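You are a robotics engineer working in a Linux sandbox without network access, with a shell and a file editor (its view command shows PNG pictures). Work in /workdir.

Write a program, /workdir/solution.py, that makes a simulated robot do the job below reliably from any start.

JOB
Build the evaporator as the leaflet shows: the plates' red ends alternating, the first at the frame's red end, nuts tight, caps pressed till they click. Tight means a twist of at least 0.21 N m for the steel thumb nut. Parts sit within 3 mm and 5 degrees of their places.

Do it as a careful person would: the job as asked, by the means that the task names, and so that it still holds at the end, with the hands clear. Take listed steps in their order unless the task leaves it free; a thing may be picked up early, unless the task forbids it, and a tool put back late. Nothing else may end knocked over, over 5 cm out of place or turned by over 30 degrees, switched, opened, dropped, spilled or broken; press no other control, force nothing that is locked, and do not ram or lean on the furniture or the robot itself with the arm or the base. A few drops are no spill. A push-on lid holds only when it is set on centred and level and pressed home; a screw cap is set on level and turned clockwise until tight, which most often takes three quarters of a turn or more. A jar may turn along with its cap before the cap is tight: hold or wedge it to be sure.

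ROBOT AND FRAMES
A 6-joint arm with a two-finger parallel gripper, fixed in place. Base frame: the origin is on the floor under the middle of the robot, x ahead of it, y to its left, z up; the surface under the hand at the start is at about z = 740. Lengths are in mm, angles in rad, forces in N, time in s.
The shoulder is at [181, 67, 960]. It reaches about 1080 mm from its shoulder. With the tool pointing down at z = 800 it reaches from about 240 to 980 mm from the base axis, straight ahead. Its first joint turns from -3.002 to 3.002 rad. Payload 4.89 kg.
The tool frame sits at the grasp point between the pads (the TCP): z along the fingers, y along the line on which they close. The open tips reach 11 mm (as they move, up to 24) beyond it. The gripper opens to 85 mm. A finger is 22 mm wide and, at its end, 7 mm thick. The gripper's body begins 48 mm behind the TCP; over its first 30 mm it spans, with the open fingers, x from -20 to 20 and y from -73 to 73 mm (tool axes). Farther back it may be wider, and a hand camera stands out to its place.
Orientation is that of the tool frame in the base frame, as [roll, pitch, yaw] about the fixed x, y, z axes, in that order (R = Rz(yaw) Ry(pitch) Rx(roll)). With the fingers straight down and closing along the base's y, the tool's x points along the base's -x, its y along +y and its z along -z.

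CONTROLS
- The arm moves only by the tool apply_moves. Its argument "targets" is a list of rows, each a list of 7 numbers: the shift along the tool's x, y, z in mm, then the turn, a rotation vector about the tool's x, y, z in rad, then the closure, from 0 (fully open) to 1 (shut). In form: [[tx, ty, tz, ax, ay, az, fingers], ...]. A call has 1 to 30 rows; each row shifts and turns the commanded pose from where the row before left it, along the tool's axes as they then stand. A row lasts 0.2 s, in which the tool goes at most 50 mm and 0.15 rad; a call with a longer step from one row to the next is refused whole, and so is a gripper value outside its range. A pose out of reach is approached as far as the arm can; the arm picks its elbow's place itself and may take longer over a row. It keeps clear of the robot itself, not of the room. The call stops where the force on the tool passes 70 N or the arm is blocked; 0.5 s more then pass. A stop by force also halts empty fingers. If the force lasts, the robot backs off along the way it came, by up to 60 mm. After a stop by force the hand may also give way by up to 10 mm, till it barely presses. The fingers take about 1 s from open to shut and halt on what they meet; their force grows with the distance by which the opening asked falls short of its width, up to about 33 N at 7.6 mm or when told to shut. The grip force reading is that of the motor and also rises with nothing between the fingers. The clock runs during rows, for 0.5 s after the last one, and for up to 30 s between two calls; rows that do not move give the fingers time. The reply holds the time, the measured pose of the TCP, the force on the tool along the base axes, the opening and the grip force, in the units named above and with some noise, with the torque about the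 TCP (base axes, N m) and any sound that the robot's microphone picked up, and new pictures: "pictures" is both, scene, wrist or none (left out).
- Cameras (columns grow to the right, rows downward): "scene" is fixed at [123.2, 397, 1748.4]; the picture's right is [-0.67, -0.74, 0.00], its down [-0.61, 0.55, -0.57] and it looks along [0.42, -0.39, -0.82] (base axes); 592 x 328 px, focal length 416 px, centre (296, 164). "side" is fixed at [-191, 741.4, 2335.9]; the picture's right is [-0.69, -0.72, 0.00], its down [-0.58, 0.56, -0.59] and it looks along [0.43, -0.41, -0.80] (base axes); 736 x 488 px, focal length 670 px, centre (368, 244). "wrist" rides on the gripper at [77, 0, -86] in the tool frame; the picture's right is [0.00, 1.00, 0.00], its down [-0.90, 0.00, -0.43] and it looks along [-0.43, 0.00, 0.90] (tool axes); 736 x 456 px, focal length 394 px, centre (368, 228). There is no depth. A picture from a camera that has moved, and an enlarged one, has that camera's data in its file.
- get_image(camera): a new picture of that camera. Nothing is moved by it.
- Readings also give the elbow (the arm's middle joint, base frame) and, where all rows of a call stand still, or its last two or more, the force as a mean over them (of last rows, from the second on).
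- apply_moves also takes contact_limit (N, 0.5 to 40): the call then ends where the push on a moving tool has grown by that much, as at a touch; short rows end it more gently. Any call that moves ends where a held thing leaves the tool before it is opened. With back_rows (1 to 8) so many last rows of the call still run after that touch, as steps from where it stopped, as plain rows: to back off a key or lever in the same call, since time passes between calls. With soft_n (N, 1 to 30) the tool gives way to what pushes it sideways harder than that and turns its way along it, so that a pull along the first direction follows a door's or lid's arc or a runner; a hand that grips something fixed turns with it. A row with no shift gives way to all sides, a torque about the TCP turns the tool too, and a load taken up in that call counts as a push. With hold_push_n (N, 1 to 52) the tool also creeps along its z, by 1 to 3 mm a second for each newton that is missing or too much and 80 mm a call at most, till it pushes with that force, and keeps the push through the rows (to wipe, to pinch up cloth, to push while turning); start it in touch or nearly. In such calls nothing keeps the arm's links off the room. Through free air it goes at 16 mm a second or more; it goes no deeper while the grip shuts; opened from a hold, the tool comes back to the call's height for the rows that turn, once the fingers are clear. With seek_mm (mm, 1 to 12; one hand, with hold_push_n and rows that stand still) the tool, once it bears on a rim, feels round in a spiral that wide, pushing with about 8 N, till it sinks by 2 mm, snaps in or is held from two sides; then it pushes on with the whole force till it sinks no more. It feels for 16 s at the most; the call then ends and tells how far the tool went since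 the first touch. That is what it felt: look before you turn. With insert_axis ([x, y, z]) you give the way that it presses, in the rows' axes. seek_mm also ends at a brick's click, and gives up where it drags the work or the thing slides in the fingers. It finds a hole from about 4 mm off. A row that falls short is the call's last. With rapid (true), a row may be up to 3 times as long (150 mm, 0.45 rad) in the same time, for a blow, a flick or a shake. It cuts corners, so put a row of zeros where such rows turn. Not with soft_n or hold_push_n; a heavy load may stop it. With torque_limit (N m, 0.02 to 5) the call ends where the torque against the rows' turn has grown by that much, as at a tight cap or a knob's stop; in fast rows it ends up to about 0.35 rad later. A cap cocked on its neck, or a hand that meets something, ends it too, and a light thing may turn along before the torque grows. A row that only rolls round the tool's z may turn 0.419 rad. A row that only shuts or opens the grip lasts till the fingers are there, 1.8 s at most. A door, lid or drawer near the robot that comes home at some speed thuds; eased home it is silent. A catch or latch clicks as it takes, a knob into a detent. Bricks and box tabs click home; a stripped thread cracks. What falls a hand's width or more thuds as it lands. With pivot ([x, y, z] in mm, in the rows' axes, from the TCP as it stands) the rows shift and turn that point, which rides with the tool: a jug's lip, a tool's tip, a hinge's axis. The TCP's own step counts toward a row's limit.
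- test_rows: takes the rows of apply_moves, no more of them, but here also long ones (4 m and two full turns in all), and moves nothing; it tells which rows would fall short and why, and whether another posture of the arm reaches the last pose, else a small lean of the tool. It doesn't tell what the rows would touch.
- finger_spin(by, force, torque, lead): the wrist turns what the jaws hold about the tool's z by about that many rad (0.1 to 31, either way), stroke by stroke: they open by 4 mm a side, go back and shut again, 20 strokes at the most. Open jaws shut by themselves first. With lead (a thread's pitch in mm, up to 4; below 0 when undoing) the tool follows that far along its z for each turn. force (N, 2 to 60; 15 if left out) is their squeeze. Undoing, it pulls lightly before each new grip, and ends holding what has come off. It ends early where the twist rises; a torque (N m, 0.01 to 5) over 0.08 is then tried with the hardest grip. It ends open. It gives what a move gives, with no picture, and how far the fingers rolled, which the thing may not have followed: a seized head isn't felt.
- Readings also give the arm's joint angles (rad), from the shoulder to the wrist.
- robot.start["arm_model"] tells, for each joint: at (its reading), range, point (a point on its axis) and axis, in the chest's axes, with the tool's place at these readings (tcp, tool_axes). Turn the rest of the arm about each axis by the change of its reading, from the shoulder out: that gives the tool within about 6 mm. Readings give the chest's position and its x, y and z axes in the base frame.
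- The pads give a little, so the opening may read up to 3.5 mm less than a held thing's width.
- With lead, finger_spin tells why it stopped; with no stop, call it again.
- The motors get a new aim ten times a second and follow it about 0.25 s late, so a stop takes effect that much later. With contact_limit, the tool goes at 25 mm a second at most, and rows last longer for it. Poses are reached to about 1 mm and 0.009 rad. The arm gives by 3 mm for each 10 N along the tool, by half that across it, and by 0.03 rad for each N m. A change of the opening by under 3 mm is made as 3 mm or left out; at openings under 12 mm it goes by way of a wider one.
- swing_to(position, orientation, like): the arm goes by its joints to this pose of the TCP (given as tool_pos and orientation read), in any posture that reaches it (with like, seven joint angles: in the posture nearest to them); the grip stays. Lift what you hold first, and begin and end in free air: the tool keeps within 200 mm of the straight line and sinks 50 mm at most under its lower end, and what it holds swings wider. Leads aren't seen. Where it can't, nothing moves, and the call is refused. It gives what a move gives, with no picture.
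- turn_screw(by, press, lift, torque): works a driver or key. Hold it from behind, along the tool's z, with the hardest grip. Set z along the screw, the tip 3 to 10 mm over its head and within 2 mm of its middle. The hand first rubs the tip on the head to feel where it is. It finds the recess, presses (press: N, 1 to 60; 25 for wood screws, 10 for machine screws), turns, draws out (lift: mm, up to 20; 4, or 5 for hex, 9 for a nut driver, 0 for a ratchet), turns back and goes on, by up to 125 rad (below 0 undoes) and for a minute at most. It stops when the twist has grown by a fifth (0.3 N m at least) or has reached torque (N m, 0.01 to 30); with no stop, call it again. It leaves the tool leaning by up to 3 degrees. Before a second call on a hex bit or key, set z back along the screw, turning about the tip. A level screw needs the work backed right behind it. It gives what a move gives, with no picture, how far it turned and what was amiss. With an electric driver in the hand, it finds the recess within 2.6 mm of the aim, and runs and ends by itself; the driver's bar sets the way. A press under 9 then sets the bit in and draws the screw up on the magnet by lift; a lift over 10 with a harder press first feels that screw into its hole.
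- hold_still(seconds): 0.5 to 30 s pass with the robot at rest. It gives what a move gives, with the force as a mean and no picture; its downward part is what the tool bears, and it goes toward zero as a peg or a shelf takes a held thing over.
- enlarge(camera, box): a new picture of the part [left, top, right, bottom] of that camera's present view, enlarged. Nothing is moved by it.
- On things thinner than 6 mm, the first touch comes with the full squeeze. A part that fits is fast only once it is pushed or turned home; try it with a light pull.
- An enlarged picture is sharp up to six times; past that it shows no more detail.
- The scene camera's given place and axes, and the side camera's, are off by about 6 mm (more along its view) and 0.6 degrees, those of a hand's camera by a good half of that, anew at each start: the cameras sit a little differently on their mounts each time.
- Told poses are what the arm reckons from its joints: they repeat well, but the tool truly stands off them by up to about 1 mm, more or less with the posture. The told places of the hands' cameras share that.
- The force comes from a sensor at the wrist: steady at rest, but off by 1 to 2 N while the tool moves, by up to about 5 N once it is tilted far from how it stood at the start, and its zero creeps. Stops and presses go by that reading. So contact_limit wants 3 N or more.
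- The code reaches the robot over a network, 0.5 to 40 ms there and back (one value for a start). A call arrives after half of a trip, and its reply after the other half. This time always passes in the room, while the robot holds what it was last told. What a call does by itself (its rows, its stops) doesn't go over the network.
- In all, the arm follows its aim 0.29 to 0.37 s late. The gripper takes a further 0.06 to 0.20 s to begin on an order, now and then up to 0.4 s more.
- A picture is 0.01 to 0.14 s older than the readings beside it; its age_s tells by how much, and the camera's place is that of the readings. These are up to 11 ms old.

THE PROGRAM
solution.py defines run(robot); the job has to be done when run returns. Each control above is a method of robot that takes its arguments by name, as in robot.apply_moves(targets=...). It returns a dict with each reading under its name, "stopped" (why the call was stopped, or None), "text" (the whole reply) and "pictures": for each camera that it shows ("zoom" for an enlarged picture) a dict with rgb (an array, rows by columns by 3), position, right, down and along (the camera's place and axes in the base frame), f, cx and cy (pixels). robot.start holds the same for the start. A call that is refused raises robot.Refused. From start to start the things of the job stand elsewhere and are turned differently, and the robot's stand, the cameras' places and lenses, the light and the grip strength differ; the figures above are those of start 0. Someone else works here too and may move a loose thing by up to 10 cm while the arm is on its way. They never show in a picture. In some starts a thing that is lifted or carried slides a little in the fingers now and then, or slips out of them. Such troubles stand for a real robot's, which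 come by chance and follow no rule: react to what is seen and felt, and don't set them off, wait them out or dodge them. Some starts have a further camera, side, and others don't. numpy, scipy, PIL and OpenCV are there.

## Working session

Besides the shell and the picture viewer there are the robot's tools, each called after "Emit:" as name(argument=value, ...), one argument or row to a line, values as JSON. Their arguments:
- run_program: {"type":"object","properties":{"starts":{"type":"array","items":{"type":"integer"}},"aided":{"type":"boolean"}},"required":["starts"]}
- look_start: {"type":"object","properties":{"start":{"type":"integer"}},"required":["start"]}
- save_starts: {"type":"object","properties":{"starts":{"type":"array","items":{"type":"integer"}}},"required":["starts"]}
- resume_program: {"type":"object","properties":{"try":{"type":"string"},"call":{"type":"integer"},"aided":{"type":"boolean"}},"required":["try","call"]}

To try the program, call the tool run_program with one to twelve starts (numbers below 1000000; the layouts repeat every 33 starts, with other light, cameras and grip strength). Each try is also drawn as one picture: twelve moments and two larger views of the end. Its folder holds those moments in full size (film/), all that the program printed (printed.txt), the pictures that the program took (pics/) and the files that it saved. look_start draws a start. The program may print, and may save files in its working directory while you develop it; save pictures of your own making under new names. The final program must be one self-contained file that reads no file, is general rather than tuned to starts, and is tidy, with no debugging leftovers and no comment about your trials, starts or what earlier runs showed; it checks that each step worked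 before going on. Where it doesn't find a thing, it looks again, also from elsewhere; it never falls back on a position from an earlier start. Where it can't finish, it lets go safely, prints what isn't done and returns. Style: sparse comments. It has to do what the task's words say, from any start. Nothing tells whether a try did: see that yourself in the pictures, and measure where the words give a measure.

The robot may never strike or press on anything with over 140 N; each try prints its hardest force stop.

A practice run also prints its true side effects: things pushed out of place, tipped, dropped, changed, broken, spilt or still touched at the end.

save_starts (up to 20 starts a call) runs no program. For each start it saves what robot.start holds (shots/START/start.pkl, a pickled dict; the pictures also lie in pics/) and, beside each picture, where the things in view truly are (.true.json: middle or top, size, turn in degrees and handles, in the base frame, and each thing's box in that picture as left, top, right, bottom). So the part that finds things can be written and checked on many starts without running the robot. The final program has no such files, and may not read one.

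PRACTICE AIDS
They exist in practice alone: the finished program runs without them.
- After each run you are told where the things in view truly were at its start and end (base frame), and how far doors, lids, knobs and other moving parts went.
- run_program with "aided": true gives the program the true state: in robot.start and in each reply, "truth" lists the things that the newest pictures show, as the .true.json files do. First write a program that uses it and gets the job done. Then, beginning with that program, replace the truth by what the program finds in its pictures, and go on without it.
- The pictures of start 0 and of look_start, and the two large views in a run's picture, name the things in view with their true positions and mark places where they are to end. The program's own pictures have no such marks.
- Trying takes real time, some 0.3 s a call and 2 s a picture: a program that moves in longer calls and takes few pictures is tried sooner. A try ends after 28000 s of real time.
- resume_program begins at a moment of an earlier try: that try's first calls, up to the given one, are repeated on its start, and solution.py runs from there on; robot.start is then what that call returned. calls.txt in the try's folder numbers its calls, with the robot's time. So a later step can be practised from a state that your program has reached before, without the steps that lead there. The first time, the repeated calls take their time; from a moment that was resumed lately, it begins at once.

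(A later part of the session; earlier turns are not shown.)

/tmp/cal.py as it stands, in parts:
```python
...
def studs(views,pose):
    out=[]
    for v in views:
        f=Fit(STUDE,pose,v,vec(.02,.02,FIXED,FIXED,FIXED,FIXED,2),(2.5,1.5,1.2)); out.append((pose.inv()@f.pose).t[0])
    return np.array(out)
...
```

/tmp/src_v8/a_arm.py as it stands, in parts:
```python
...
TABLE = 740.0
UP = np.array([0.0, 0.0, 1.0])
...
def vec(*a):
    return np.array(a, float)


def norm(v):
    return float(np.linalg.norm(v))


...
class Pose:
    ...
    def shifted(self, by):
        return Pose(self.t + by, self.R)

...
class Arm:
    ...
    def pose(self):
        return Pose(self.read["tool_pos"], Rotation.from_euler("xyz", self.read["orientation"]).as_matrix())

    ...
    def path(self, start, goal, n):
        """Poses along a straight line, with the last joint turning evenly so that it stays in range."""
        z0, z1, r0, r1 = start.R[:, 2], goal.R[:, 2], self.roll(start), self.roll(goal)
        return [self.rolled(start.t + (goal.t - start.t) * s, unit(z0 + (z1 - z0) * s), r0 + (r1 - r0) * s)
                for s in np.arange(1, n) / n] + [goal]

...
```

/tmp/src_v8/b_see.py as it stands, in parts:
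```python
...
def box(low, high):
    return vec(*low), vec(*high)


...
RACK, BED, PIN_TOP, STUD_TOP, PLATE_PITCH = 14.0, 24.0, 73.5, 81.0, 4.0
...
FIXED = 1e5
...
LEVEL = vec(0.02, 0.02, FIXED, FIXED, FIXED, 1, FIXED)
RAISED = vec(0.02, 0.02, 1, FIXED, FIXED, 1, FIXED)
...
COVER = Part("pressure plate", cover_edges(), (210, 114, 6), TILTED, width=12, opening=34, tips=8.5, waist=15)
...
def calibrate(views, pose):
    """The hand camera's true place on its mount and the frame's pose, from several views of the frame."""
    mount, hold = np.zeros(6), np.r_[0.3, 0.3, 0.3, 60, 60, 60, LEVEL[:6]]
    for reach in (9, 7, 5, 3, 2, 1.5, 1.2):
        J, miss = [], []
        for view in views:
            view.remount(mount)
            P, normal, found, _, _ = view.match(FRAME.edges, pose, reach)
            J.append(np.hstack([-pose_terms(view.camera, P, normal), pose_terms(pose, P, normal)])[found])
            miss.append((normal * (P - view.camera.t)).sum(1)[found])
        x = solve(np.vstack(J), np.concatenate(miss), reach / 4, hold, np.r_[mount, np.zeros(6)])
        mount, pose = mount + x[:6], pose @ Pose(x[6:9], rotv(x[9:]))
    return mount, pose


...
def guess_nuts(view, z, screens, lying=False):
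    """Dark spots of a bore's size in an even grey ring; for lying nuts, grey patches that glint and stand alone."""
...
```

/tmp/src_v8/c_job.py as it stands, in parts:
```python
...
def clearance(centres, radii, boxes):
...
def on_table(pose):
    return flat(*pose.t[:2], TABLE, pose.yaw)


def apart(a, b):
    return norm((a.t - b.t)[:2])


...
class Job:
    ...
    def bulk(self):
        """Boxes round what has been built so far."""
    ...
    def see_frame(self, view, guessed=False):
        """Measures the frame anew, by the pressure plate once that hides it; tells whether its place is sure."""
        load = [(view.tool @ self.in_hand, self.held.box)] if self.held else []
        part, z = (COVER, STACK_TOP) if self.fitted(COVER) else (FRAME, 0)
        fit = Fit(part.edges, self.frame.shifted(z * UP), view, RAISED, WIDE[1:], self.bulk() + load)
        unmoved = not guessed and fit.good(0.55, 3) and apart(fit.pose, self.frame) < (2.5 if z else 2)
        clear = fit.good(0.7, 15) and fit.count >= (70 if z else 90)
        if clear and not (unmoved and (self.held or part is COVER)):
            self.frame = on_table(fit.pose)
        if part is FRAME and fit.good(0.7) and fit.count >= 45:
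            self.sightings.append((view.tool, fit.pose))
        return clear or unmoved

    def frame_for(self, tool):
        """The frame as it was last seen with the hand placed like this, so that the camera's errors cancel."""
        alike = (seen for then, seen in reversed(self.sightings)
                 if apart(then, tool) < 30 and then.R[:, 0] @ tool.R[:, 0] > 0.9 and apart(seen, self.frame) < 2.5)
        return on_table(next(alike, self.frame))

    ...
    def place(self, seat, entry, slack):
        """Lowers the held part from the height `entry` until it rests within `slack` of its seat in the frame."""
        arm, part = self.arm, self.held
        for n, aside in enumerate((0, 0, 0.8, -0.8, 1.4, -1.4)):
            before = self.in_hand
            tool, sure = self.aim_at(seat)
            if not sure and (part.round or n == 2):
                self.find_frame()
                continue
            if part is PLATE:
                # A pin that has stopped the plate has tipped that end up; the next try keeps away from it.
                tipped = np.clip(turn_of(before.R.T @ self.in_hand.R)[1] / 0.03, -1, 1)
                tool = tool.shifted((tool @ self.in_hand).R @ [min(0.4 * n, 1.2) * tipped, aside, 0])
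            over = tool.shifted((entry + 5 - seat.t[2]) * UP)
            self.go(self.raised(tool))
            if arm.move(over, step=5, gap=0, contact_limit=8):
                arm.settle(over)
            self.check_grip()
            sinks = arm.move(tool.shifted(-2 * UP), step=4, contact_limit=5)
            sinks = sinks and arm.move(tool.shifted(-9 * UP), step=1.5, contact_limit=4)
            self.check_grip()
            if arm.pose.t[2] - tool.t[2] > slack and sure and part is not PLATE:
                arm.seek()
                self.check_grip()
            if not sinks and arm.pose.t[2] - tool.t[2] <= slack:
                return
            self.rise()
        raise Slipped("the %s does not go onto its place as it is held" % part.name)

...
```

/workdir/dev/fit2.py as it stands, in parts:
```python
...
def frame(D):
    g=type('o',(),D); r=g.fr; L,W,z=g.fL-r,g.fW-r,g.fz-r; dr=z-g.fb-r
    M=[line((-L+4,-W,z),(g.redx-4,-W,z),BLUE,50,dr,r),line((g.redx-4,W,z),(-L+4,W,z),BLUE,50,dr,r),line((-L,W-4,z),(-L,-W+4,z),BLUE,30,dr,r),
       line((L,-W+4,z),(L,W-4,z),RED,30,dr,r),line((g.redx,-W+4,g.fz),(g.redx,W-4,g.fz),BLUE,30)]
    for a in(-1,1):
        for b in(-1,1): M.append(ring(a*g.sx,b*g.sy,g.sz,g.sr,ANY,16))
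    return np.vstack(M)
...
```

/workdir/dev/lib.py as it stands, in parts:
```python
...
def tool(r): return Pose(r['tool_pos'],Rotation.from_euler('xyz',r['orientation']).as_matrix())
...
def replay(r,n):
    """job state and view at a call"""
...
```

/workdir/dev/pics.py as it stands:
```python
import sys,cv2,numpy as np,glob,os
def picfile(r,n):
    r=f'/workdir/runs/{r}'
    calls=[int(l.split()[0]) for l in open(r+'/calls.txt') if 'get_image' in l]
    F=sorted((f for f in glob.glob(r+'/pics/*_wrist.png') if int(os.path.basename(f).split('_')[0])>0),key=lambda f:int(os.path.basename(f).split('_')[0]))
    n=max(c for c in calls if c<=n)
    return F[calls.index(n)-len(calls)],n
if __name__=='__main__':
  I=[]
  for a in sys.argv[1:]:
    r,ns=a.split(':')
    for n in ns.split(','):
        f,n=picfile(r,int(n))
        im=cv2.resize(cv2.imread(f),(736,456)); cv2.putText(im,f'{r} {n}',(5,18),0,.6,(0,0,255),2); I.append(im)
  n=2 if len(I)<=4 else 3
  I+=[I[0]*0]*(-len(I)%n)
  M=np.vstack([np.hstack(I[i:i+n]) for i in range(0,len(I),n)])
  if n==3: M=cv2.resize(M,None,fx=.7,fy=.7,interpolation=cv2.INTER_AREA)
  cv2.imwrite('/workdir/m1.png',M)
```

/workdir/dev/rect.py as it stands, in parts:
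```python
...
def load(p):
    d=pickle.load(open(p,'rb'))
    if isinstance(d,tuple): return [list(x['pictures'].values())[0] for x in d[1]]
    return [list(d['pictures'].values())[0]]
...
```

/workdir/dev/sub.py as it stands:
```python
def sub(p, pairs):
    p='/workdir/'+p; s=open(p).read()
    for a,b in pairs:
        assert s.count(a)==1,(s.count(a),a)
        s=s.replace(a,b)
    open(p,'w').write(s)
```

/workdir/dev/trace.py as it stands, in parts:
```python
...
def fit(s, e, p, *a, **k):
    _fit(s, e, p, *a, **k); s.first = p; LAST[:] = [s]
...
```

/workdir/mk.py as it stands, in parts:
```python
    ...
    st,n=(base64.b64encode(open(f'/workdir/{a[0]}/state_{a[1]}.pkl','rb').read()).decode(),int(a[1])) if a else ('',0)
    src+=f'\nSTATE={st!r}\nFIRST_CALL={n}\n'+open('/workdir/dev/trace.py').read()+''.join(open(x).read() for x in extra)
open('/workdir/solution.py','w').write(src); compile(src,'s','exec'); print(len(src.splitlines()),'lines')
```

```bash
cd /workdir && for r in 030_start50 030_start57 030_start59 032_start74 038_start83 038_start93 038_start91; do echo == $r $(tail -1 runs/$r/printed.txt | cut -c1-150); awk '/STEP/{s=$0; buf=""; n=0} {if ($0 ~ /held|for \[|contact_limit|placed|seated/) buf=buf "\n" $0} /for \[/{n++} /seated/{if(n>1) print s buf}' runs/$r/log.txt | sed 's/stopped in row.*//; s/share [0-9.]* n [0-9]* firm [0-9]*//' | cut -c1-130 | head -30; done
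```

```text
== 030_start50 925 aims4@95 aims2@189 aims4@236
[50 70.0s] STEP plate 2
[59 82.5s]    held True  z 752.9 moved [-0.22, -0.15, -0.16] [0.2 0.  0.2] gap 55.6
[62 89.6s]    held True  z 856.1 moved [0.25, 0.01, 0.0] [ 0.2 -0.3 -0. ] gap 55.6
[62 89.6s]    for [0.0, 0.0]
[67 97.6s]    ! {'contact_limit': 5} [549.9, -548.5, 819.9] F [-0.4, 0.9, -1.4] gap 55.6 
[70 99.9s]    held True  z 857.2 moved [-0.08, 0.01, 0.18] [ 0.6  1.  -0. ] gap 55.6
[70 99.9s]    for [0.0, 0.0]
[78 110.1s]    ! {'contact_limit': 5} [548.9, -547.9, 820.9] F [0.8, 1.3, -1.2] gap 55.6 
[81 112.4s]    held True  z 857.2 moved [-0.03, 0.0, -0.02] [ 0.   0.2 -0. ] gap 55.6
[81 112.4s]    for [0.0, 0.0]
[86 119.5s]    ! {'contact_limit': 5} [548.8, -547.8, 821.0] F [0.0, -0.3, -1.7] gap 55.6 
[89 121.8s]    held True  z 856.8 moved [-0.06, 0.0, -0.0] [ 0.   0.2 -0. ] gap 55.6
[89 121.8s]    for [0.0, 0.0]
[95 131.7s]    ! {'contact_limit': 5} [550.3, -548.5, 788.4] F [-0.8, 1.1, 0.1] gap 55.6 
[95 131.7s]  placed: over by [ 1.2 -0.5  7.8] F [-0.8  1.1  0.1]
[98 134.8s]  seated True  z 767.5 [ 0.3 -0.  -0.5] r[ 0.2 -0.3  0.1]
[164 225.3s] STEP plate 6
[175 239.7s]    held True  z 752.9 moved [0.4, -0.24, 0.1] [0.1 0.1 0.2] gap 56.0
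[178 246.6s]    held True  z 856.4 moved [0.05, 0.0, -0.03] [ 0.1 -0.2 -0. ] gap 56.0
[178 246.6s]    for [0.0, 0.0]
[182 253.5s]    ! {'contact_limit': 5} [549.1, -548.2, 820.0] F [0.1, 0.9, -1.9] gap 56.0 
[185 255.8s]    held True  z 855.9 moved [-0.01, 0.01, 0.08] [0.5 1.4 0. ] gap 56.0
[185 255.8s]    for [0.0, 0.0]
[189 262.9s]    ! {'contact_limit': 5} [549.1, -548.5, 803.9] F [-0.5, 0.9, 0.1] gap 56.0 
[189 262.9s]  placed: over by [0.6 0.1 6.8] F [-0.5  0.9  0.1]
[192 265.6s]  seated True  z 783.2 [ 0.2  0.3 -0.8] r[ 0.1 -0.3  0. ]
[192 265.6s] STEP plate 7
[205 279.2s]    held True  z 752.9 moved [-0.34, 0.41, -0.16] [ 0.  -0.  -0.1] gap 56.0
[208 282.6s]    held True  z 856.9 moved [0.01, -0.01, 0.03] [-0.5 -0.  -0. ] gap 56.0
[208 282.6s]    for [0.0, 0.0]
== 030_start57 846 aims2@60 aims2@116 aims2@168 miss nut@266 seek@767 seek@788 seek@816 seek@838
[31 38.0s] STEP plate 1
[43 55.8s]    held True  z 753.6 moved [-0.7, 0.5, -0.73] [-0.   0.2 -0.1] gap 55.9
[46 59.9s]    held True  z 856.3 moved [-0.08, -0.02, 0.18] [-0.6 -0.1 -0. ] gap 55.9
[46 59.9s]    for [-0.3, -0.05]
[50 66.8s]    ! {'contact_limit': 5} [598.5, -537.0, 823.8] F [0.5, -0.5, -0.7] gap 55.9 
[53 69.2s]    held True  z 856.1 moved [0.11, 0.01, 0.06] [ 0.4 -0.9 -0. ] gap 55.9
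[53 69.2s]    for [-0.3, -0.05]
[60 81.0s]    ! {'contact_limit': 5} [599.6, -536.3, 777.2] F [0.8, -0.7, 0.8] gap 55.9 
[60 81.0s]  placed: over by [ 0.9  1.1 -0.4] F [ 0.8 -0.7  0.8]
[63 84.2s]  seated True  z 764.1 [-0.4 -0.4  0.1] r[ 0.1 -0.2 -0. ]
[84 115.2s] STEP plate 3
[96 131.4s]    held True  z 753.4 moved [-1.11, -0.06, -0.45] [-0.2  0.2  0.2] gap 55.9
[99 136.0s]    held True  z 856.5 moved [-0.05, -0.02, 0.18] [-0.8 -0.1 -0. ] gap 55.9
[99 136.0s]    for [-0.72, -0.08]
[105 146.2s]    ! {'contact_limit': 5} [599.2, -536.6, 818.7] F [0.4, -0.3, -0.9] gap 55.9 
[108 148.8s]    held True  z 856.2 moved [0.12, 0.02, 0.13] [ 0.8 -2.7 -0.1] gap 55.9
[108 148.8s]    for [-1.48, -0.21]
[116 161.2s]    ! {'contact_limit': 5} [598.8, -537.0, 790.3] F [0.7, -0.1, 1.2] gap 55.9 
[116 161.2s]  placed: over by [-0.2 -0.1  4.5] F [ 0.7 -0.1  1.2]
[119 164.3s]  seated True  z 772.0 [ 0.6  0.1 -0. ] r[-0.2 -0.2 -0.1]
[144 204.2s] STEP plate 5
[154 215.4s]    held True  z 753.4 moved [-0.82, -0.54, -0.4] [-0.4  0.1 -0.1] gap 55.9
[157 219.8s]    held True  z 855.8 moved [0.03, -0.02, 0.18] [-0.8 -0.1 -0. ] gap 55.9
[157 219.8s]    for [0.0, 0.0]
[161 226.8s]    ! {'contact_limit': 5} [598.9, -536.8, 821.2] F [1.2, -0.6, -0.8] gap 55.9 
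[164 229.2s]    held True  z 856.7 moved [0.08, 0.02, 0.14] [ 0.9 -1.7 -0. ] gap 55.9
[164 229.2s]    for [-0.04, -0.51]
[168 236.7s]    ! {'contact_limit': 5} [599.5, -537.2, 799.0] F [0.8, -0.1, 0.6] gap 55.9 
[168 236.7s]  placed: over by [ 0.9 -0.4  5.8] F [ 0.8 -0.1  0.6]
[171 239.7s]  seated True  z 780.1 [0.7 0.4 0.1] r[-0.1 -0.2  0. ]
== 030_start59 832 aims2@55 aims2@82 aims2@115 miss nut@401 search nut@401+2 seek@773 seek@824
[31 37.6s] STEP plate 1
[40 51.8s]    held True  z 753.4 moved [-1.02, 0.23, -0.18] [ 0.4 -0.   0.1] gap 55.9
[43 55.7s]    held True  z 856.1 moved [-0.09, -0.01, 0.17] [-0.4  0.  -0. ] gap 55.9
[43 55.7s]    for [-0.41, -0.08]
[47 62.3s]    ! {'contact_limit': 5} [674.6, -525.4, 823.4] F [0.0, 0.6, -0.9] gap 55.9 
[50 64.5s]    held True  z 856.7 moved [-0.02, 0.01, 0.01] [ 0.2 -0.   0. ] gap 55.9
[50 64.5s]    for [-0.41, -0.08]
[55 74.0s]    ! {'contact_limit': 4} [675.1, -525.8, 776.7] F [-0.3, 0.3, 0.6] gap 55.9 
[55 74.0s]  placed: over by [ 0.7 -0.3 -0.2] F [-0.3  0.3  0.6]
[58 77.0s]  seated True  z 763.9 [ 0.8  0.3 -0.1] r[-0.1 -0.1 -0. ]
[58 77.0s] STEP plate 2
[68 90.7s]    held True  z 753.2 moved [0.07, -0.4, 0.42] [ 0.3 -0.1  0.1] gap 55.5
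[71 98.1s]    held True  z 856.0 moved [-0.02, -0.01, 0.1] [-0.5 -0.   0. ] gap 55.5
[71 98.1s]    for [0.0, 0.0]
[75 104.6s]    ! {'contact_limit': 5} [675.1, -524.4, 823.6] F [-0.3, -0.1, -1.3] gap 55.5 
[78 106.9s]    held True  z 855.5 moved [0.05, -0.0, -0.05] [-0.   0.1 -0. ] gap 55.5
[78 106.9s]    for [0.0, 0.0]
[82 114.7s]    ! {'contact_limit': 5} [675.7, -524.5, 786.9] F [-0.7, -0.6, 0.4] gap 55.5 
[82 114.7s]  placed: over by [0.7 0.1 5.9] F [-0.7 -0.6  0.4]
[85 117.5s]  seated True  z 767.8 [-0.5  0.1 -0.2] r[0.1 0.3 0. ]
[85 117.5s] STEP plate 3
[99 132.1s]    held True  z 753.3 moved [-1.14, 0.04, -0.06] [0.4 0.1 0.4] gap 55.9
[102 135.6s]    held True  z 855.9 moved [-0.04, -0.02, 0.13] [-0.8  0.  -0. ] gap 55.9
[102 135.6s]    for [0.0, 0.0]
[106 142.1s]    ! {'contact_limit': 5} [674.4, -525.7, 823.2] F [-0.9, 0.2, -1.1] gap 55.9 
[109 144.4s]    held True  z 856.4 moved [0.08, 0.02, -0.03] [ 0.7  0.  -0. ] gap 55.9
[109 144.4s]    for [0.0, 0.0]
[115 154.0s]    ! {'contact_limit': 5} [674.9, -525.9, 791.1] F [-0.3, -0.2, -0.9] gap 55.9 
[115 154.0s]  placed: over by [ 0.5 -0.1  6.5] F [-0.3 -0.2 -0.9]
[118 157.1s]  seated True  z 771.8 [ 0.2  0.4 -0.2] r[-0.1 -0.2  0.2]
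== 032_start74 914 aims3@131 aims2@187 aims3@255 miss nut@286 search nut@286+2 seek@436 seek@833 seek@906
[95 132.1s] STEP plate 4
[109 147.0s]    held True  z 753.3 moved [0.42, 0.54, -0.04] [-0.   0.1 -0.1] gap 56.1
[112 154.6s]    held True  z 856.7 moved [0.33, 0.0, 0.16] [ 0.   0.2 -0. ] gap 56.1
[112 154.6s]    for [1.31, 0.02]
[117 162.4s]    ! {'contact_limit': 5} [543.1, -545.2, 820.8] F [-0.1, -0.4, -0.6] gap 55.5 
[120 164.7s]    held True  z 857.6 moved [-0.06, 0.01, 0.08] [ 0.5  1.2 -0. ] gap 55.5
[120 164.7s]    for [1.29, 0.42]
[124 170.9s]    ! {'contact_limit': 5} [543.0, -545.3, 820.8] F [0.2, 0.8, -0.4] gap 55.5 
[127 173.2s]    held True  z 857.5 moved [-0.07, -0.0, 0.17] [-0.1  1.1 -0. ] gap 55.5
[127 173.2s]    for [1.29, 0.42]
[131 180.7s]    ! {'contact_limit': 5} [543.0, -545.0, 795.0] F [-0.1, 0.6, -0.4] gap 55.5 
[131 180.7s]  placed: over by [0.  0.5 6.8] F [-0.1  0.6 -0.4]
[134 183.8s]  seated True  z 775.2 [ 0.2 -0.1 -0.8] r[ 0.2 -0.2  0.1]
[161 221.4s] STEP plate 6
[172 235.0s]    held True  z 753.3 moved [0.2, 0.07, -0.42] [-0.2  0.1  0.2] gap 56.1
[175 242.2s]    held True  z 857.8 moved [0.31, 0.01, 0.17] [ 0.3  0.4 -0. ] gap 56.1
[175 242.2s]    for [1.45, 0.07]
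[179 248.9s]    ! {'contact_limit': 5} [543.0, -544.8, 821.9] F [0.1, 0.1, -0.8] gap 56.1 
[182 251.2s]    held True  z 856.7 moved [-0.08, -0.0, 0.1] [-0.1  0.9 -0. ] gap 56.1
[182 251.2s]    for [1.45, 0.07]
[187 259.4s]    ! {'contact_limit': 5} [543.2, -544.9, 802.9] F [0.4, 0.4, 0.6] gap 56.1 
[187 259.4s]  placed: over by [0.4 0.1 6.6] F [0.4 0.4 0.6]
[190 262.2s]  seated True  z 783.1 [ 0.1 -0.1 -0.9] r[ 0.3 -0.2  0.1]
[216 298.1s] STEP plate 8
[231 313.7s]    held True  z 753.1 moved [0.14, 0.61, -0.54] [-0.1  0.2  0.1] gap 55.5
[234 320.9s]    held True  z 857.2 moved [0.33, -0.01, 0.3] [-0.6  0.3 -0. ] gap 55.5
[234 320.9s]    for [1.3, 0.14]
[240 330.0s]    ! {'contact_limit': 5} [542.6, -544.9, 819.0] F [-0.1, 0.2, -0.7] gap 56.1 
[243 332.4s]    held True  z 857.6 moved [-0.12, 0.0, 0.23] [0.1 3.2 0. ] gap 56.1
[243 332.4s]    for [1.3, 0.14]
== 038_start83 928 aims3@72 aims2@168 seek@485
[31 37.2s] STEP plate 1
[48 63.0s]    held True  z 753.2 moved [-0.32, 0.55, 0.03] [ 0.4 -0.   0. ] gap 55.5
[51 67.0s]    held True  z 856.0 moved [-0.13, -0.04, 0.1] [-1.4  0.1 -0. ] gap 55.5
[51 67.0s]    for [0.24, 0.08]
[55 75.5s]    ! {'contact_limit': 5} [549.3, -549.0, 821.8] F [0.5, 0.0, -1.3] gap 55.5 
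[58 77.8s]    held True  z 857.0 moved [0.02, -0.01, -0.05] [-0.4 -0.1 -0. ] gap 55.5
[58 77.8s]    for [0.09, -0.17]
[63 85.0s]    ! {'contact_limit': 5} [549.4, -548.9, 821.1] F [0.5, 0.0, -1.3] gap 55.5 
[66 87.3s]    held True  z 857.0 moved [0.01, 0.01, 0.05] [ 0.3 -0.3 -0. ] gap 55.5
[66 87.3s]    for [0.08, -0.04]
[72 98.0s]    ! {'contact_limit': 4} [550.0, -548.9, 776.2] F [0.1, -0.7, 0.5] gap 55.5 
[72 98.0s]  placed: over by [ 0.7  0.  -0.7] F [ 0.1 -0.7  0.5]
[75 101.1s]  seated True  z 763.9 [-0.3  0.8 -0.1] r[-0.2  0.2 -0.1]
[143 200.7s] STEP plate 5
[153 211.2s]    held True  z 753.2 moved [-0.38, 0.08, -0.14] [0.4 0.  0.3] gap 55.5
[156 214.6s]    held True  z 856.6 moved [-0.07, -0.01, 0.05] [-0.2  0.1  0. ] gap 55.5
[156 214.6s]    for [0.0, 0.0]
[160 221.3s]    ! {'contact_limit': 5} [549.4, -548.9, 821.5] F [0.5, 0.8, -1.3] gap 55.5 
[163 223.6s]    held True  z 856.6 moved [0.01, 0.01, 0.0] [ 0.4 -0.2 -0. ] gap 55.5
[163 223.6s]    for [-0.34, -0.12]
[168 232.0s]    ! {'contact_limit': 5} [549.5, -548.9, 799.2] F [0.7, -0.7, 0.6] gap 55.5 
[168 232.0s]  placed: over by [ 0.4 -0.1  6.4] F [ 0.7 -0.7  0.6]
[171 234.7s]  seated True  z 779.7 [ 0.1  0.2 -0.3] r[-0.3  0.2 -0.1]
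== 038_start93 883 aims2@57 aims2@205
[31 37.7s] STEP plate 1
[43 58.9s]    held True  z 753.0 moved [0.54, 1.17, 0.13] [-0.1 -0.   0.1] gap 55.7
[46 62.7s]    held True  z 856.0 moved [-0.1, -0.02, 0.11] [-0.9  0.  -0. ] gap 55.7
[46 62.7s]    for [0.58, 0.09]
[50 69.4s]    ! {'contact_limit': 5} [426.6, -498.8, 822.9] F [-0.6, 0.4, -1.0] gap 55.7 
[53 71.7s]    held True  z 856.6 moved [0.07, 0.01, 0.11] [ 0.5 -1.8 -0. ] gap 55.7
[53 71.7s]    for [-0.18, -0.28]
[57 80.3s]    ! {'contact_limit': 5} [426.9, -497.7, 776.9] F [-0.3, 0.2, 0.1] gap 55.7 
[57 80.3s]  placed: over by [ 0.5  0.2 -0.5] F [-0.3  0.2  0.1]
[60 83.4s]  seated True  z 763.8 [-0.7  0.2 -0.2] r[0.  0.1 0.3]
[172 227.0s] STEP plate 6
[189 248.1s]    held True  z 753.5 moved [0.53, -1.1, -0.32] [0.1 0.1 0.3] gap 55.9
[192 255.4s]    held True  z 856.0 moved [0.19, -0.02, 0.15] [-0.7  0.   0. ] gap 55.9
[192 255.4s]    for [0.0, 0.0]
[197 263.2s]    ! {'contact_limit': 5} [426.0, -499.7, 822.6] F [-0.5, 0.4, -0.8] gap 55.9 
[200 265.5s]    held True  z 856.3 moved [0.02, 0.0, -0.02] [0.2 0.  0. ] gap 55.9
[200 265.5s]    for [0.0, 0.0]
[205 273.7s]    ! {'contact_limit': 5} [426.1, -499.2, 804.1] F [-0.4, 0.3, 0.7] gap 55.9 
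[205 273.7s]  placed: over by [0.5 0.4 6.9] F [-0.4  0.3  0.7]
[208 276.6s]  seated True  z 783.7 [ 0.3 -0.4 -0.3] r[0.  0.  0.1]
== 038_start91 902 aims2@211 slip cap@718 search cap@721+2 standup lying cap@735 standup cap@768
[187 263.6s] STEP plate 8
[197 274.7s]    held True  z 753.0 moved [0.68, -0.53, -0.22] [0.1 0.1 0.1] gap 55.6
[200 281.8s]    held True  z 856.3 moved [0.27, 0.02, -0.23] [ 0.8 -0.1 -0. ] gap 55.6
[200 281.8s]    for [1.02, -0.25]
[204 288.8s]    ! {'contact_limit': 5} [474.9, -538.1, 820.9] F [-0.1, 1.1, -0.2] gap 55.6 
[207 291.2s]    held True  z 856.5 moved [-0.04, -0.0, 0.02] [-0.1  0.2 -0. ] gap 55.6
[207 291.2s]    for [0.79, -0.38]
[211 298.1s]    ! {'contact_limit': 5} [474.9, -538.3, 811.1] F [0.2, 0.3, 2.2] gap 55.6 
[211 298.1s]  placed: over by [ 0.2 -0.3  6. ] F [0.2 0.3 2.2]
[214 300.9s]  seated True  z 791.1 [-0.1 -0.2 -0.9] r[-0.1 -0.4 -0.2]
```

```bash
cd /workdir && cat > /tmp/e1.py <<'EOF'
import sys; sys.path.insert(0,'/workdir/dev')
from sub import sub
sub('src/b_see.py',[('''    """The hand camera's true place on its mount and the frame's pose, from several views of the frame."""
    mount, hold = np.zeros(6), np.r_[0.3, 0.3, 0.3, 60, 60, 60, LEVEL[:6]]''',
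'''    """The hand camera's true place on its mount and the frame's pose, from several views of the frame.
    The frame may tilt a little, as the arm's reckoning does."""
    mount, hold = np.zeros(6), vec(0.3, 0.3, 0.3, 60, 60, 60, 0.02, 0.02, FIXED, 30, 30, 1)''')])
sub('src/c_job.py',[('''def apart(a, b):''','''def grounded(pose):
    return Pose([*pose.t[:2], TABLE], pose.R)


def apart(a, b):'''),
('''self.frame.shifted(z * UP), view, RAISED''','''self.frame @ Pose(z * UP), view, RAISED'''),
('''            self.frame = on_table(fit.pose)
''','''            self.frame = grounded(fit.pose @ Pose(-z * UP))
'''),
('''return on_table(next(alike, self.frame))''','''return grounded(next(alike, self.frame))'''),
('''over = tool.shifted((entry + 5 - seat.t[2]) * UP)''','''over = tool.shifted((entry + 5 - seat.t[2]) * self.frame.R[:, 2])'''),
])
EOF
python /tmp/e1.py && echo "LAST_STEP = 10" > dev/x10.py && python mk.py dev/x10.py
```

```text
1592 lines
```

Emit:
run_program(
  starts=[84,50,57,59,74,83,93],
)

```text
start 84: the program ran to its end; ended at 369 s after 269 calls; force stops 0; side effects: none; picture: runs/039_start84/film.png
truly, at the start (base frame, mm): evaporator frame middle [545.0, -623.0, 780.0], turned -148.0 degrees; channel plate middle [600.0, -292.0, 756.0], turned -136.0 degrees; channel plate middle [219.0, -650.0, 756.0], turned -136.0 degrees; channel plate middle [656.0, -353.0, 756.0], turned -137.0 degrees; channel plate middle [278.0, -709.0, 756.0], turned -137.0 degrees; channel plate middle [712.0, -414.0, 756.0], turned -136.0 degrees; channel plate middle [337.0, -768.0, 756.0], turned -136.0 degrees; channel plate middle [768.0, -476.0, 756.0], turned -137.0 degrees; channel plate middle [396.0, -826.0, 756.0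], turned -137.0 degrees; blue pressure plate middle [430.0, -470.0, 756.0], turned -133.0 degrees; steel thumb nut middle [859.0, -292.0, 748.0], turned 109.0 degrees; steel thumb nut middle [761.0, -159.0, 748.0], turned 37.0 degrees; steel thumb nut middle [794.0, -301.0, 748.0], turned -36.0 degrees; steel thumb nut middle [974.0, -370.0, 748.0], turned -160.0 degrees; yellow port cap middle [125.0, -837.0, 749.0], turned 57.0 degrees; yellow port cap middle [167.0, -812.0, 749.0], turned -76.0 degrees
truly, at the end (base frame, mm): evaporator frame middle [545.0, -623.0, 780.0], turned -148.0 degrees; channel plate middle [545.0, -623.0, 766.0], turned -148.0 degrees; channel plate middle [545.0, -623.0, 770.0], turned 32.0 degrees; channel plate middle [546.0, -623.0, 774.0], turned -148.0 degrees; channel plate middle [545.0, -623.0, 778.0], turned 32.0 degrees; channel plate middle [545.0, -623.0, 782.0], turned -148.0 degrees; channel plate middle [546.0, -623.0, 786.0], turned 32.0 degrees; channel plate middle [545.0, -623.0, 790.0], turned -148.0 degrees; channel plate middle [546.0, -623.0, 794.0], turned 32.0 degrees; blue pressure plate middle [545.0, -624.0, 812.0], turned -148.0 degrees; steel thumb nut middle [859.0, -292.0, 748.0], turned 109.0 degrees; steel thumb nut middle [761.0, -159.0, 748.0], turned 37.0 degrees; steel thumb nut middle [794.0, -301.0, 748.0], turned -36.0 degrees; steel thumb nut middle [974.0, -370.0, 748.0], turned -160.0 degrees; yellow port cap middle [125.0, -837.0, 749.0], turned 57.0 degrees; yellow port cap middle [167.0, -812.0, 749.0], turned -76.0 degrees
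The evaporator is built.
269 slip chann@44 search chann@47+2 aims2@125 aims2@178

start 50: the program ran to its end; ended at 403 s after 303 calls; force stops 0; side effects: none; picture: runs/039_start50/film.png
truly, at the start (base frame, mm): evaporator frame middle [550.0, -548.0, 780.0], turned -138.0 degrees; channel plate middle [586.0, -193.0, 756.0], turned -137.0 degrees; channel plate middle [224.0, -598.0, 756.0], turned -132.0 degrees; channel plate middle [641.0, -255.0, 756.0], turned -138.0 degrees; channel plate middle [287.0, -652.0, 756.0], turned -133.0 degrees; channel plate middle [696.0, -317.0, 756.0], turned -137.0 degrees; channel plate middle [349.0, -707.0, 756.0], turned -132.0 degrees; channel plate middle [751.0, -379.0, 756.0], turned -138.0 degrees; channel plate middle [412.0, -761.0, 756.0], turned -133.0 degrees; blue pressure plate middle [419.0, -428.0, 756.0], turned -139.0 degrees; steel thumb nut middle [747.0, -152.0, 748.0], turned 0.0 degrees; steel thumb nut middle [774.0, -73.0, 748.0], turned 140.0 degrees; steel thumb nut middle [799.0, -182.0, 748.0], turned -133.0 degrees; steel thumb nut middle [864.0, -429.0, 748.0], turned 166.0 degrees; yellow port cap middle [137.0, -706.0, 749.0], turned 115.0 degrees; yellow port cap middle [90.0, -786.0, 749.0], turned -68.0 degrees
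truly, at the end (base frame, mm): evaporator frame middle [550.0, -548.0, 780.0], turned -138.0 degrees; channel plate middle [549.0, -548.0, 766.0], turned -138.0 degrees; channel plate middle [549.0, -548.0, 770.0], turned 42.0 degrees; channel plate middle [550.0, -548.0, 774.0], turned -138.0 degrees; channel plate middle [549.0, -548.0, 778.0], turned 42.0 degrees; channel plate middle [550.0, -548.0, 782.0], turned -138.0 degrees; channel plate middle [549.0, -548.0, 786.0], turned 42.0 degrees; channel plate middle [550.0, -548.0, 790.0], turned -138.0 degrees; channel plate middle [549.0, -548.0, 794.0], turned 42.0 degrees; blue pressure plate middle [550.0, -547.0, 812.0], turned -138.0 degrees; steel thumb nut middle [747.0, -152.0, 748.0], turned 0.0 degrees; steel thumb nut middle [774.0, -73.0, 748.0], turned 140.0 degrees; steel thumb nut middle [799.0, -182.0, 748.0], turned -133.0 degrees; steel thumb nut middle [864.0, -429.0, 748.0], turned 166.0 degrees; yellow port cap middle [137.0, -706.0, 749.0], turned 115.0 degrees; yellow port cap middle [90.0, -786.0, 749.0], turned -68.0 degrees
The evaporator is built.
303 aims2@58 aims2@186 aims2@218 aims2@247 slip press@266 search press@269+2 miss press@277 search press@277+2

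start 57: the program ran to its end; ended at 338 s after 242 calls; force stops 0; side effects: none; picture: runs/039_start57/film.png
truly, at the start (base frame, mm): evaporator frame middle [600.0, -537.0, 780.0], turned -132.0 degrees; channel plate middle [649.0, -205.0, 756.0], turned -122.0 degrees; channel plate middle [272.0, -565.0, 756.0], turned -140.0 degrees; channel plate middle [719.0, -250.0, 756.0], turned -123.0 degrees; channel plate middle [327.0, -627.0, 756.0], turned -141.0 degrees; channel plate middle [788.0, -296.0, 756.0], turned -122.0 degrees; channel plate middle [381.0, -690.0, 756.0], turned -140.0 degrees; channel plate middle [858.0, -341.0, 756.0], turned -123.0 degrees; channel plate middle [436.0, -753.0, 756.0], turned -141.0 degrees; blue pressure plate middle [453.0, -419.0, 756.0], turned -129.0 degrees; steel thumb nut middle [837.0, -116.0, 748.0], turned 140.0 degrees; steel thumb nut middle [897.0, -152.0, 748.0], turned -160.0 degrees; steel thumb nut middle [991.0, -224.0, 748.0], turned -15.0 degrees; steel thumb nut middle [1040.0, -346.0, 748.0], turned -36.0 degrees; yellow port cap middle [209.0, -833.0, 749.0], turned 59.0 degrees; yellow port cap middle [304.0, -852.0, 749.0], turned -159.0 degrees
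truly, at the end (base frame, mm): evaporator frame middle [600.0, -537.0, 780.0], turned -132.0 degrees; channel plate middle [601.0, -537.0, 770.0], turned 48.0 degrees; channel plate middle [599.0, -537.0, 766.0], turned -133.0 degrees; channel plate middle [600.0, -538.0, 778.0], turned 48.0 degrees; channel plate middle [600.0, -537.0, 774.0], turned -132.0 degrees; channel plate middle [600.0, -537.0, 786.0], turned 48.0 degrees; channel plate middle [600.0, -537.0, 782.0], turned -132.0 degrees; channel plate middle [600.0, -537.0, 794.0], turned 47.0 degrees; channel plate middle [599.0, -537.0, 790.0], turned -132.0 degrees; blue pressure plate middle [599.0, -537.0, 812.0], turned -132.0 degrees; steel thumb nut middle [837.0, -116.0, 748.0], turned 140.0 degrees; steel thumb nut middle [897.0, -152.0, 748.0], turned -160.0 degrees; steel thumb nut middle [991.0, -224.0, 748.0], turned -15.0 degrees; steel thumb nut middle [1040.0, -346.0, 748.0], turned -36.0 degrees; yellow port cap middle [209.0, -833.0, 749.0], turned 59.0 degrees; yellow port cap middle [304.0, -852.0, 749.0], turned -159.0 degrees
The evaporator is built.
242

start 59: the program ran to its end; ended at 346 s after 262 calls; force stops 0; side effects: none; picture: runs/039_start59/film.png
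truly, at the start (base frame, mm): evaporator frame middle [676.0, -525.0, 780.0], turned -139.0 degrees; channel plate middle [691.0, -186.0, 756.0], turned -131.0 degrees; channel plate middle [338.0, -535.0, 756.0], turned -137.0 degrees; channel plate middle [753.0, -242.0, 756.0], turned -132.0 degrees; channel plate middle [395.0, -595.0, 756.0], turned -138.0 degrees; channel plate middle [814.0, -299.0, 756.0], turned -131.0 degrees; channel plate middle [452.0, -654.0, 756.0], turned -137.0 degrees; channel plate middle [875.0, -355.0, 756.0], turned -132.0 degrees; channel plate middle [510.0, -714.0, 756.0], turned -138.0 degrees; blue pressure plate middle [578.0, -402.0, 756.0], turned -133.0 degrees; steel thumb nut middle [844.0, -122.0, 748.0], turned -11.0 degrees; steel thumb nut middle [952.0, -95.0, 748.0], turned 69.0 degrees; steel thumb nut middle [902.0, -164.0, 748.0], turned -161.0 degrees; steel thumb nut middle [982.0, -256.0, 748.0], turned -145.0 degrees; yellow port cap middle [159.0, -685.0, 749.0], turned -165.0 degrees; yellow port cap middle [277.0, -682.0, 749.0], turned 173.0 degrees
truly, at the end (base frame, mm): evaporator frame middle [676.0, -525.0, 780.0], turned -139.0 degrees; channel plate middle [676.0, -525.0, 770.0], turned 41.0 degrees; channel plate middle [676.0, -525.0, 766.0], turned -139.0 degrees; channel plate middle [675.0, -525.0, 778.0], turned 41.0 degrees; channel plate middle [675.0, -524.0, 774.0], turned -139.0 degrees; channel plate middle [675.0, -525.0, 786.0], turned 41.0 degrees; channel plate middle [676.0, -525.0, 782.0], turned -139.0 degrees; channel plate middle [676.0, -525.0, 794.0], turned 41.0 degrees; channel plate middle [675.0, -525.0, 790.0], turned -139.0 degrees; blue pressure plate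 middle [676.0, -525.0, 812.0], turned -139.0 degrees; steel thumb nut middle [844.0, -122.0, 748.0], turned -11.0 degrees; steel thumb nut middle [952.0, -95.0, 748.0], turned 69.0 degrees; steel thumb nut middle [902.0, -164.0, 748.0], turned -161.0 degrees; steel thumb nut middle [982.0, -256.0, 748.0], turned -145.0 degrees; yellow port cap middle [159.0, -685.0, 749.0], turned -165.0 degrees; yellow port cap middle [277.0, -682.0, 749.0], turned 173.0 degrees
The evaporator is built.
262 aims2@59 aims2@89

start 74: the program ran to its end; ended at 351 s after 256 calls; force stops 0; side effects: none; picture: runs/039_start74/film.png
truly, at the start (base frame, mm): evaporator frame middle [544.0, -544.0, 780.0], turned -126.0 degrees; channel plate middle [588.0, -216.0, 756.0], turned -125.0 degrees; channel plate middle [199.0, -561.0, 756.0], turned -138.0 degrees; channel plate middle [655.0, -265.0, 756.0], turned -126.0 degrees; channel plate middle [256.0, -621.0, 756.0], turned -139.0 degrees; channel plate middle [722.0, -314.0, 756.0], turned -125.0 degrees; channel plate middle [313.0, -682.0, 756.0], turned -138.0 degrees; channel plate middle [789.0, -363.0, 756.0], turned -126.0 degrees; channel plate middle [370.0, -742.0, 756.0], turned -139.0 degrees; blue pressure plate middle [441.0, -422.0, 756.0], turned -131.0 degrees; steel thumb nut middle [821.0, -110.0, 748.0], turned 134.0 degrees; steel thumb nut middle [721.0, -88.0, 748.0], turned -144.0 degrees; steel thumb nut middle [875.0, -228.0, 748.0], turned 171.0 degrees; steel thumb nut middle [844.0, -503.0, 748.0], turned -69.0 degrees; yellow port cap middle [208.0, -771.0, 749.0], turned 80.0 degrees; yellow port cap middle [90.0, -790.0, 749.0], turned -138.0 degrees
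truly, at the end (base frame, mm): evaporator frame middle [544.0, -544.0, 780.0], turned -126.0 degrees; channel plate middle [544.0, -544.0, 766.0], turned -126.0 degrees; channel plate middle [544.0, -545.0, 770.0], turned 54.0 degrees; channel plate middle [543.0, -544.0, 774.0], turned -126.0 degrees; channel plate middle [543.0, -544.0, 778.0], turned 54.0 degrees; channel plate middle [544.0, -543.0, 786.0], turned 54.0 degrees; channel plate middle [544.0, -543.0, 782.0], turned -126.0 degrees; channel plate middle [544.0, -544.0, 794.0], turned 54.0 degrees; channel plate middle [544.0, -545.0, 790.0], turned -126.0 degrees; blue pressure plate middle [545.0, -544.0, 812.0], turned -126.0 degrees; steel thumb nut middle [821.0, -110.0, 748.0], turned 134.0 degrees; steel thumb nut middle [721.0, -88.0, 748.0], turned -144.0 degrees; steel thumb nut middle [875.0, -228.0, 748.0], turned 171.0 degrees; steel thumb nut middle [844.0, -503.0, 748.0], turned -69.0 degrees; yellow port cap middle [208.0, -771.0, 749.0], turned 80.0 degrees; yellow port cap middle [90.0, -790.0, 749.0], turned -138.0 degrees
The evaporator is built.
256 aims3@142

start 83: the program ran to its end; ended at 333 s after 237 calls; force stops 0; side effects: none; picture: runs/039_start83/film.png
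truly, at the start (base frame, mm): evaporator frame middle [550.0, -548.0, 780.0], turned -138.0 degrees; channel plate middle [587.0, -193.0, 756.0], turned -137.0 degrees; channel plate middle [224.0, -598.0, 756.0], turned -132.0 degrees; channel plate middle [642.0, -255.0, 756.0], turned -138.0 degrees; channel plate middle [287.0, -652.0, 756.0], turned -133.0 degrees; channel plate middle [697.0, -317.0, 756.0], turned -137.0 degrees; channel plate middle [349.0, -707.0, 756.0], turned -132.0 degrees; channel plate middle [752.0, -379.0, 756.0], turned -138.0 degrees; channel plate middle [412.0, -761.0, 756.0], turned -133.0 degrees; blue pressure plate middle [419.0, -427.0, 756.0], turned -138.0 degrees; steel thumb nut middle [747.0, -151.0, 748.0], turned 0.0 degrees; steel thumb nut middle [774.0, -73.0, 748.0], turned 140.0 degrees; steel thumb nut middle [800.0, -181.0, 748.0], turned -133.0 degrees; steel thumb nut middle [865.0, -428.0, 748.0], turned 166.0 degrees; yellow port cap middle [137.0, -706.0, 749.0], turned 115.0 degrees; yellow port cap middle [90.0, -786.0, 749.0], turned -68.0 degrees
truly, at the end (base frame, mm): evaporator frame middle [550.0, -548.0, 780.0], turned -138.0 degrees; channel plate middle [550.0, -548.0, 766.0], turned -138.0 degrees; channel plate middle [550.0, -548.0, 770.0], turned 42.0 degrees; channel plate middle [550.0, -548.0, 774.0], turned -138.0 degrees; channel plate middle [550.0, -548.0, 778.0], turned 42.0 degrees; channel plate middle [549.0, -548.0, 782.0], turned -138.0 degrees; channel plate middle [550.0, -548.0, 786.0], turned 42.0 degrees; channel plate middle [550.0, -548.0, 790.0], turned -138.0 degrees; channel plate middle [550.0, -548.0, 794.0], turned 42.0 degrees; blue pressure plate middle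 [551.0, -548.0, 812.0], turned -138.0 degrees; steel thumb nut middle [747.0, -151.0, 748.0], turned 0.0 degrees; steel thumb nut middle [774.0, -73.0, 748.0], turned 140.0 degrees; steel thumb nut middle [800.0, -181.0, 748.0], turned -133.0 degrees; steel thumb nut middle [865.0, -428.0, 748.0], turned 166.0 degrees; yellow port cap middle [137.0, -706.0, 749.0], turned 115.0 degrees; yellow port cap middle [90.0, -786.0, 749.0], turned -68.0 degrees
The evaporator is built.
237 aims2@105

start 93: the program ran to its end; ended at 343 s after 252 calls; force stops 0; side effects: none; picture: runs/039_start93/film.png
truly, at the start (base frame, mm): evaporator frame middle [426.0, -498.0, 780.0], turned -131.0 degrees; channel plate middle [499.0, -181.0, 756.0], turned -135.0 degrees; channel plate middle [116.0, -551.0, 756.0], turned -136.0 degrees; channel plate middle [556.0, -242.0, 756.0], turned -136.0 degrees; channel plate middle [174.0, -610.0, 756.0], turned -137.0 degrees; channel plate middle [612.0, -303.0, 756.0], turned -135.0 degrees; channel plate middle [232.0, -669.0, 756.0], turned -136.0 degrees; channel plate middle [669.0, -363.0, 756.0], turned -136.0 degrees; channel plate middle [290.0, -729.0, 756.0], turned -137.0 degrees; blue pressure plate middle [290.0, -402.0, 756.0], turned -136.0 degrees; steel thumb nut middle [678.0, -167.0, 748.0], turned -110.0 degrees; steel thumb nut middle [662.0, -89.0, 748.0], turned 42.0 degrees; steel thumb nut middle [737.0, -90.0, 748.0], turned -155.0 degrees; steel thumb nut middle [810.0, -145.0, 748.0], turned 40.0 degrees; yellow port cap middle [54.0, -701.0, 749.0], turned 104.0 degrees; yellow port cap middle [-29.0, -713.0, 749.0], turned 38.0 degrees
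truly, at the end (base frame, mm): evaporator frame middle [426.0, -498.0, 780.0], turned -131.0 degrees; channel plate middle [426.0, -498.0, 766.0], turned -132.0 degrees; channel plate middle [426.0, -498.0, 774.0], turned -131.0 degrees; channel plate middle [427.0, -498.0, 770.0], turned 49.0 degrees; channel plate middle [426.0, -498.0, 778.0], turned 49.0 degrees; channel plate middle [426.0, -498.0, 782.0], turned -131.0 degrees; channel plate middle [426.0, -498.0, 786.0], turned 49.0 degrees; channel plate middle [426.0, -499.0, 790.0], turned -131.0 degrees; channel plate middle [426.0, -498.0, 794.0], turned 49.0 degrees; blue pressure plate middle [427.0, -498.0, 812.0], turned -132.0 degrees; steel thumb nut middle [678.0, -167.0, 748.0], turned -110.0 degrees; steel thumb nut middle [662.0, -89.0, 748.0], turned 42.0 degrees; steel thumb nut middle [737.0, -90.0, 748.0], turned -155.0 degrees; steel thumb nut middle [810.0, -145.0, 748.0], turned 40.0 degrees; yellow port cap middle [54.0, -701.0, 749.0], turned 104.0 degrees; yellow port cap middle [-29.0, -713.0, 749.0], turned 38.0 degrees
The evaporator is built.
252 aims2@136
```

```bash
cd /workdir && rm -rf /tmp/src_v9 && cp -r src /tmp/src_v9 && cat dev/lean_data.py && cat dev/x9.py && python - <<'EOF'
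import pickle,collections
D=pickle.load(open('/workdir/dev/lean.pkl','rb'))
g=collections.defaultdict(list)
for r,n,p,d in D: g[(r,tuple(round(float(x)) for x in p))].append(n)
for k,v in g.items(): print(k,len(v),min(v),max(v))
EOF
grep -h -o "slip [a-z]*" runs/03[0128]_start*/printed.txt | sort | uniq -c
```

```text
import sys,pickle,glob,os
sys.path.insert(0,'/workdir/dev')
from lib import *
CASES=[('035_start52',272,844,(724,-120,740)),('038_start89',471,704,(594,-437,740)),('037_start76',377,883,(597,-419,802)),('037_start68',465,1148,(418,-549,802)),
       ('035_start71',304,460,(552.5,-445.7,740)),('035_start77',288,700,(615.8,-432.1,740)),('032_start71',448,464,(851.5,-406.2,740)),('035_start66',292,305,(576.5,190.3,740))]
D=[]
for r,a,b,p in CASES:
    L=pickle.load(open(f'/workdir/runs/{r}/looks.pkl','rb')); seen=[]; n=0
    for c in L:
        if not a<=c<=b or L[c]['held']: continue
        j,v=replay(r,c); q=vec(*p)+14*UP
        if any(norm(v.camera.t-s)<12 for s in seen): continue
        seen.append(v.camera.t)
        uv=v.pixels(q); vis=bool(v.shows([q+d for d in ([14,0,0],[-14,0,0],[0,14,0],[0,-14,0])]).all() and v.shows(q+8*UP,j.bulk()).all())
        if vis: D.append((r,c,p,norm(q-v.camera.t))); n+=1
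    print(r,len(seen),n)
pickle.dump(D,open('/workdir/dev/lean.pkl','wb'))
I=[]
for r,c,p,d in D:
    j,v=replay(r,c); im=draw(v,None,sc=1); s=int(50*v.f/d); hid=j.bulk()+j.studs() if p[2]>741 else [(j.frame, box((-122, -62, 0), (122, 62, STUD_TOP + 10)))]
    g=[q for q in guess_nuts(v,p[2],hid,True) if p[2]<741 or clearance([on_table(q).t],0,[(j.frame,COVER.box)])<1.5]; k=[i for i,q in enumerate(g) if norm(q.t-p)<16]
    cr=cv2.resize(cv2.getRectSubPix(im,(s,s),tuple(map(float,v.pixels(vec(*p)+14*UP)))),(88,88),interpolation=cv2.INTER_CUBIC)
    cv2.putText(cr,'%s %s'%(k[0] if k else '-','%.0f'%norm(g[k[0]].t-p) if k else ''),(1,10),0,.4,(0,0,255),1); I.append(cr)
sheet(I,17)

DROP = dict(n=None, job=None, rng=None)
Job.tighten = lambda s: None
Job.add_nut = lambda s, stud: s.mount_part(NUT, flat(*stud, THREAD_START), STUD_TOP, 7)
@hook(Job, 'mount_part')
def _(s, f, part, *a):
    DROP['rng'] = DROP['rng'] or np.random.default_rng(int(abs(s.frame.t[0]) * 1000))
    if not part.round: return f()
    DROP.update(n=int(DROP['rng'].integers(0, 30)), job=s); BRIEF.append('|')
    try: f()
    except Failed as e:
        BRIEF.append('FAILED %s@%d' % (e, R.n)); log('FAILED', e); s.built.append((part, a[0])); s.lost_at = None
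        s.held = None; s.let_go()
    DROP['n'] = None
_rows = Arm.rows
def rows(s, rows, **o):
    j = DROP['job']
    if DROP['n'] is not None and j.held:
        k = DROP['n']
        if k < len(rows):
            DROP['n'] = None; BRIEF.append('d%d' % DROP.get('gone', 0) if 0 else 'drop'); log('DROP at row', k, 'of', len(rows), s.pose.t)
            rows = [list(r[:6]) + [r[6] if i < k else 1 - (j.held.width + 7) / FULL_GAP] for i, r in enumerate(rows[:k + 5])]
            _rows(s, rows + [[0] * 6 + [rows[-1][6]]] * 2); s.aim = s.pose
            log('DROPPED', s.pose.t); raise Slipped
        DROP['n'] -= len(rows)
    return _rows(s, rows, **o)
Arm.rows = rows
('035_start52', (724, -120, 740)) 28 274 744
('038_start89', (594, -437, 740)) 28 473 702
('037_start76', (597, -419, 802)) 45 377 822
('037_start68', (418, -549, 802)) 49 465 1137
('035_start71', (552, -446, 740)) 11 306 426
('035_start77', (616, -432, 740)) 41 290 670
('032_start71', (852, -406, 740)) 6 450 464
('035_start66', (576, 190, 740)) 4 294 305
      5 slip cap
     10 slip chann
      3 slip nut
      1 slip press
```

```bash
cd /workdir && cat > dev/hunch.py <<'EOF'
import sys; sys.path.insert(0,'/workdir/dev')
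from lib import *
CASES=[('035_start52',272,844,(724,-120,740)),('038_start89',471,704,(594,-437,740)),('037_start76',377,883,(597,-419,802)),('037_start68',465,1148,(418,-549,802)),
       ('035_start71',304,460,(552.5,-445.7,740)),('035_start77',288,700,(615.8,-432.1,740)),('032_start71',448,464,(851.5,-406.2,740)),('035_start66',292,305,(576.5,190.3,740))]
OUT={}
for r,a,b,p in CASES:
    L=pickle.load(open(f'/workdir/runs/{r}/looks.pkl','rb')); seen=[]; G=[]
    for c in L:
        if not a<=c<=b or L[c]['held']: continue
        j,v=replay(r,c)
        if any(norm(v.camera.t-s)<12 for s in seen): continue
        seen.append(v.camera.t)
        screens = [(j.frame, box((-122, -62, 0), (122, 62, STUD_TOP + 10)))]
        for z,hid in ((802,j.bulk()+j.studs()),(740,screens),(740,j.bulk())):
            g=guess_nuts(v,z,hid,True)
            if z>741: g=[q for q in g if clearance([on_table(q).t],0,[(j.frame,COVER.box)])<1.5]
            G.append((c,z,hid is screens,v.camera.t,[q.t for q in g]))
    OUT[r]=(p,G,j.frame.t,j.frame.R,[(k.name,q.t) for k,q in j.built],[(k.name,q.t) for k in j.loose for q in j.loose[k]]); print(r,len(seen),flush=True)
pickle.dump(OUT,open('/workdir/dev/hunch.pkl','wb'))
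EOF
time python dev/hunch.py
```

```text
035_start52 66
038_start89 56
037_start76 76
037_start68 78
035_start71 26
035_start77 85
032_start71 6
035_start66 4
real	5m12.313s
user	5m11.110s
sys	0m5.692s
```

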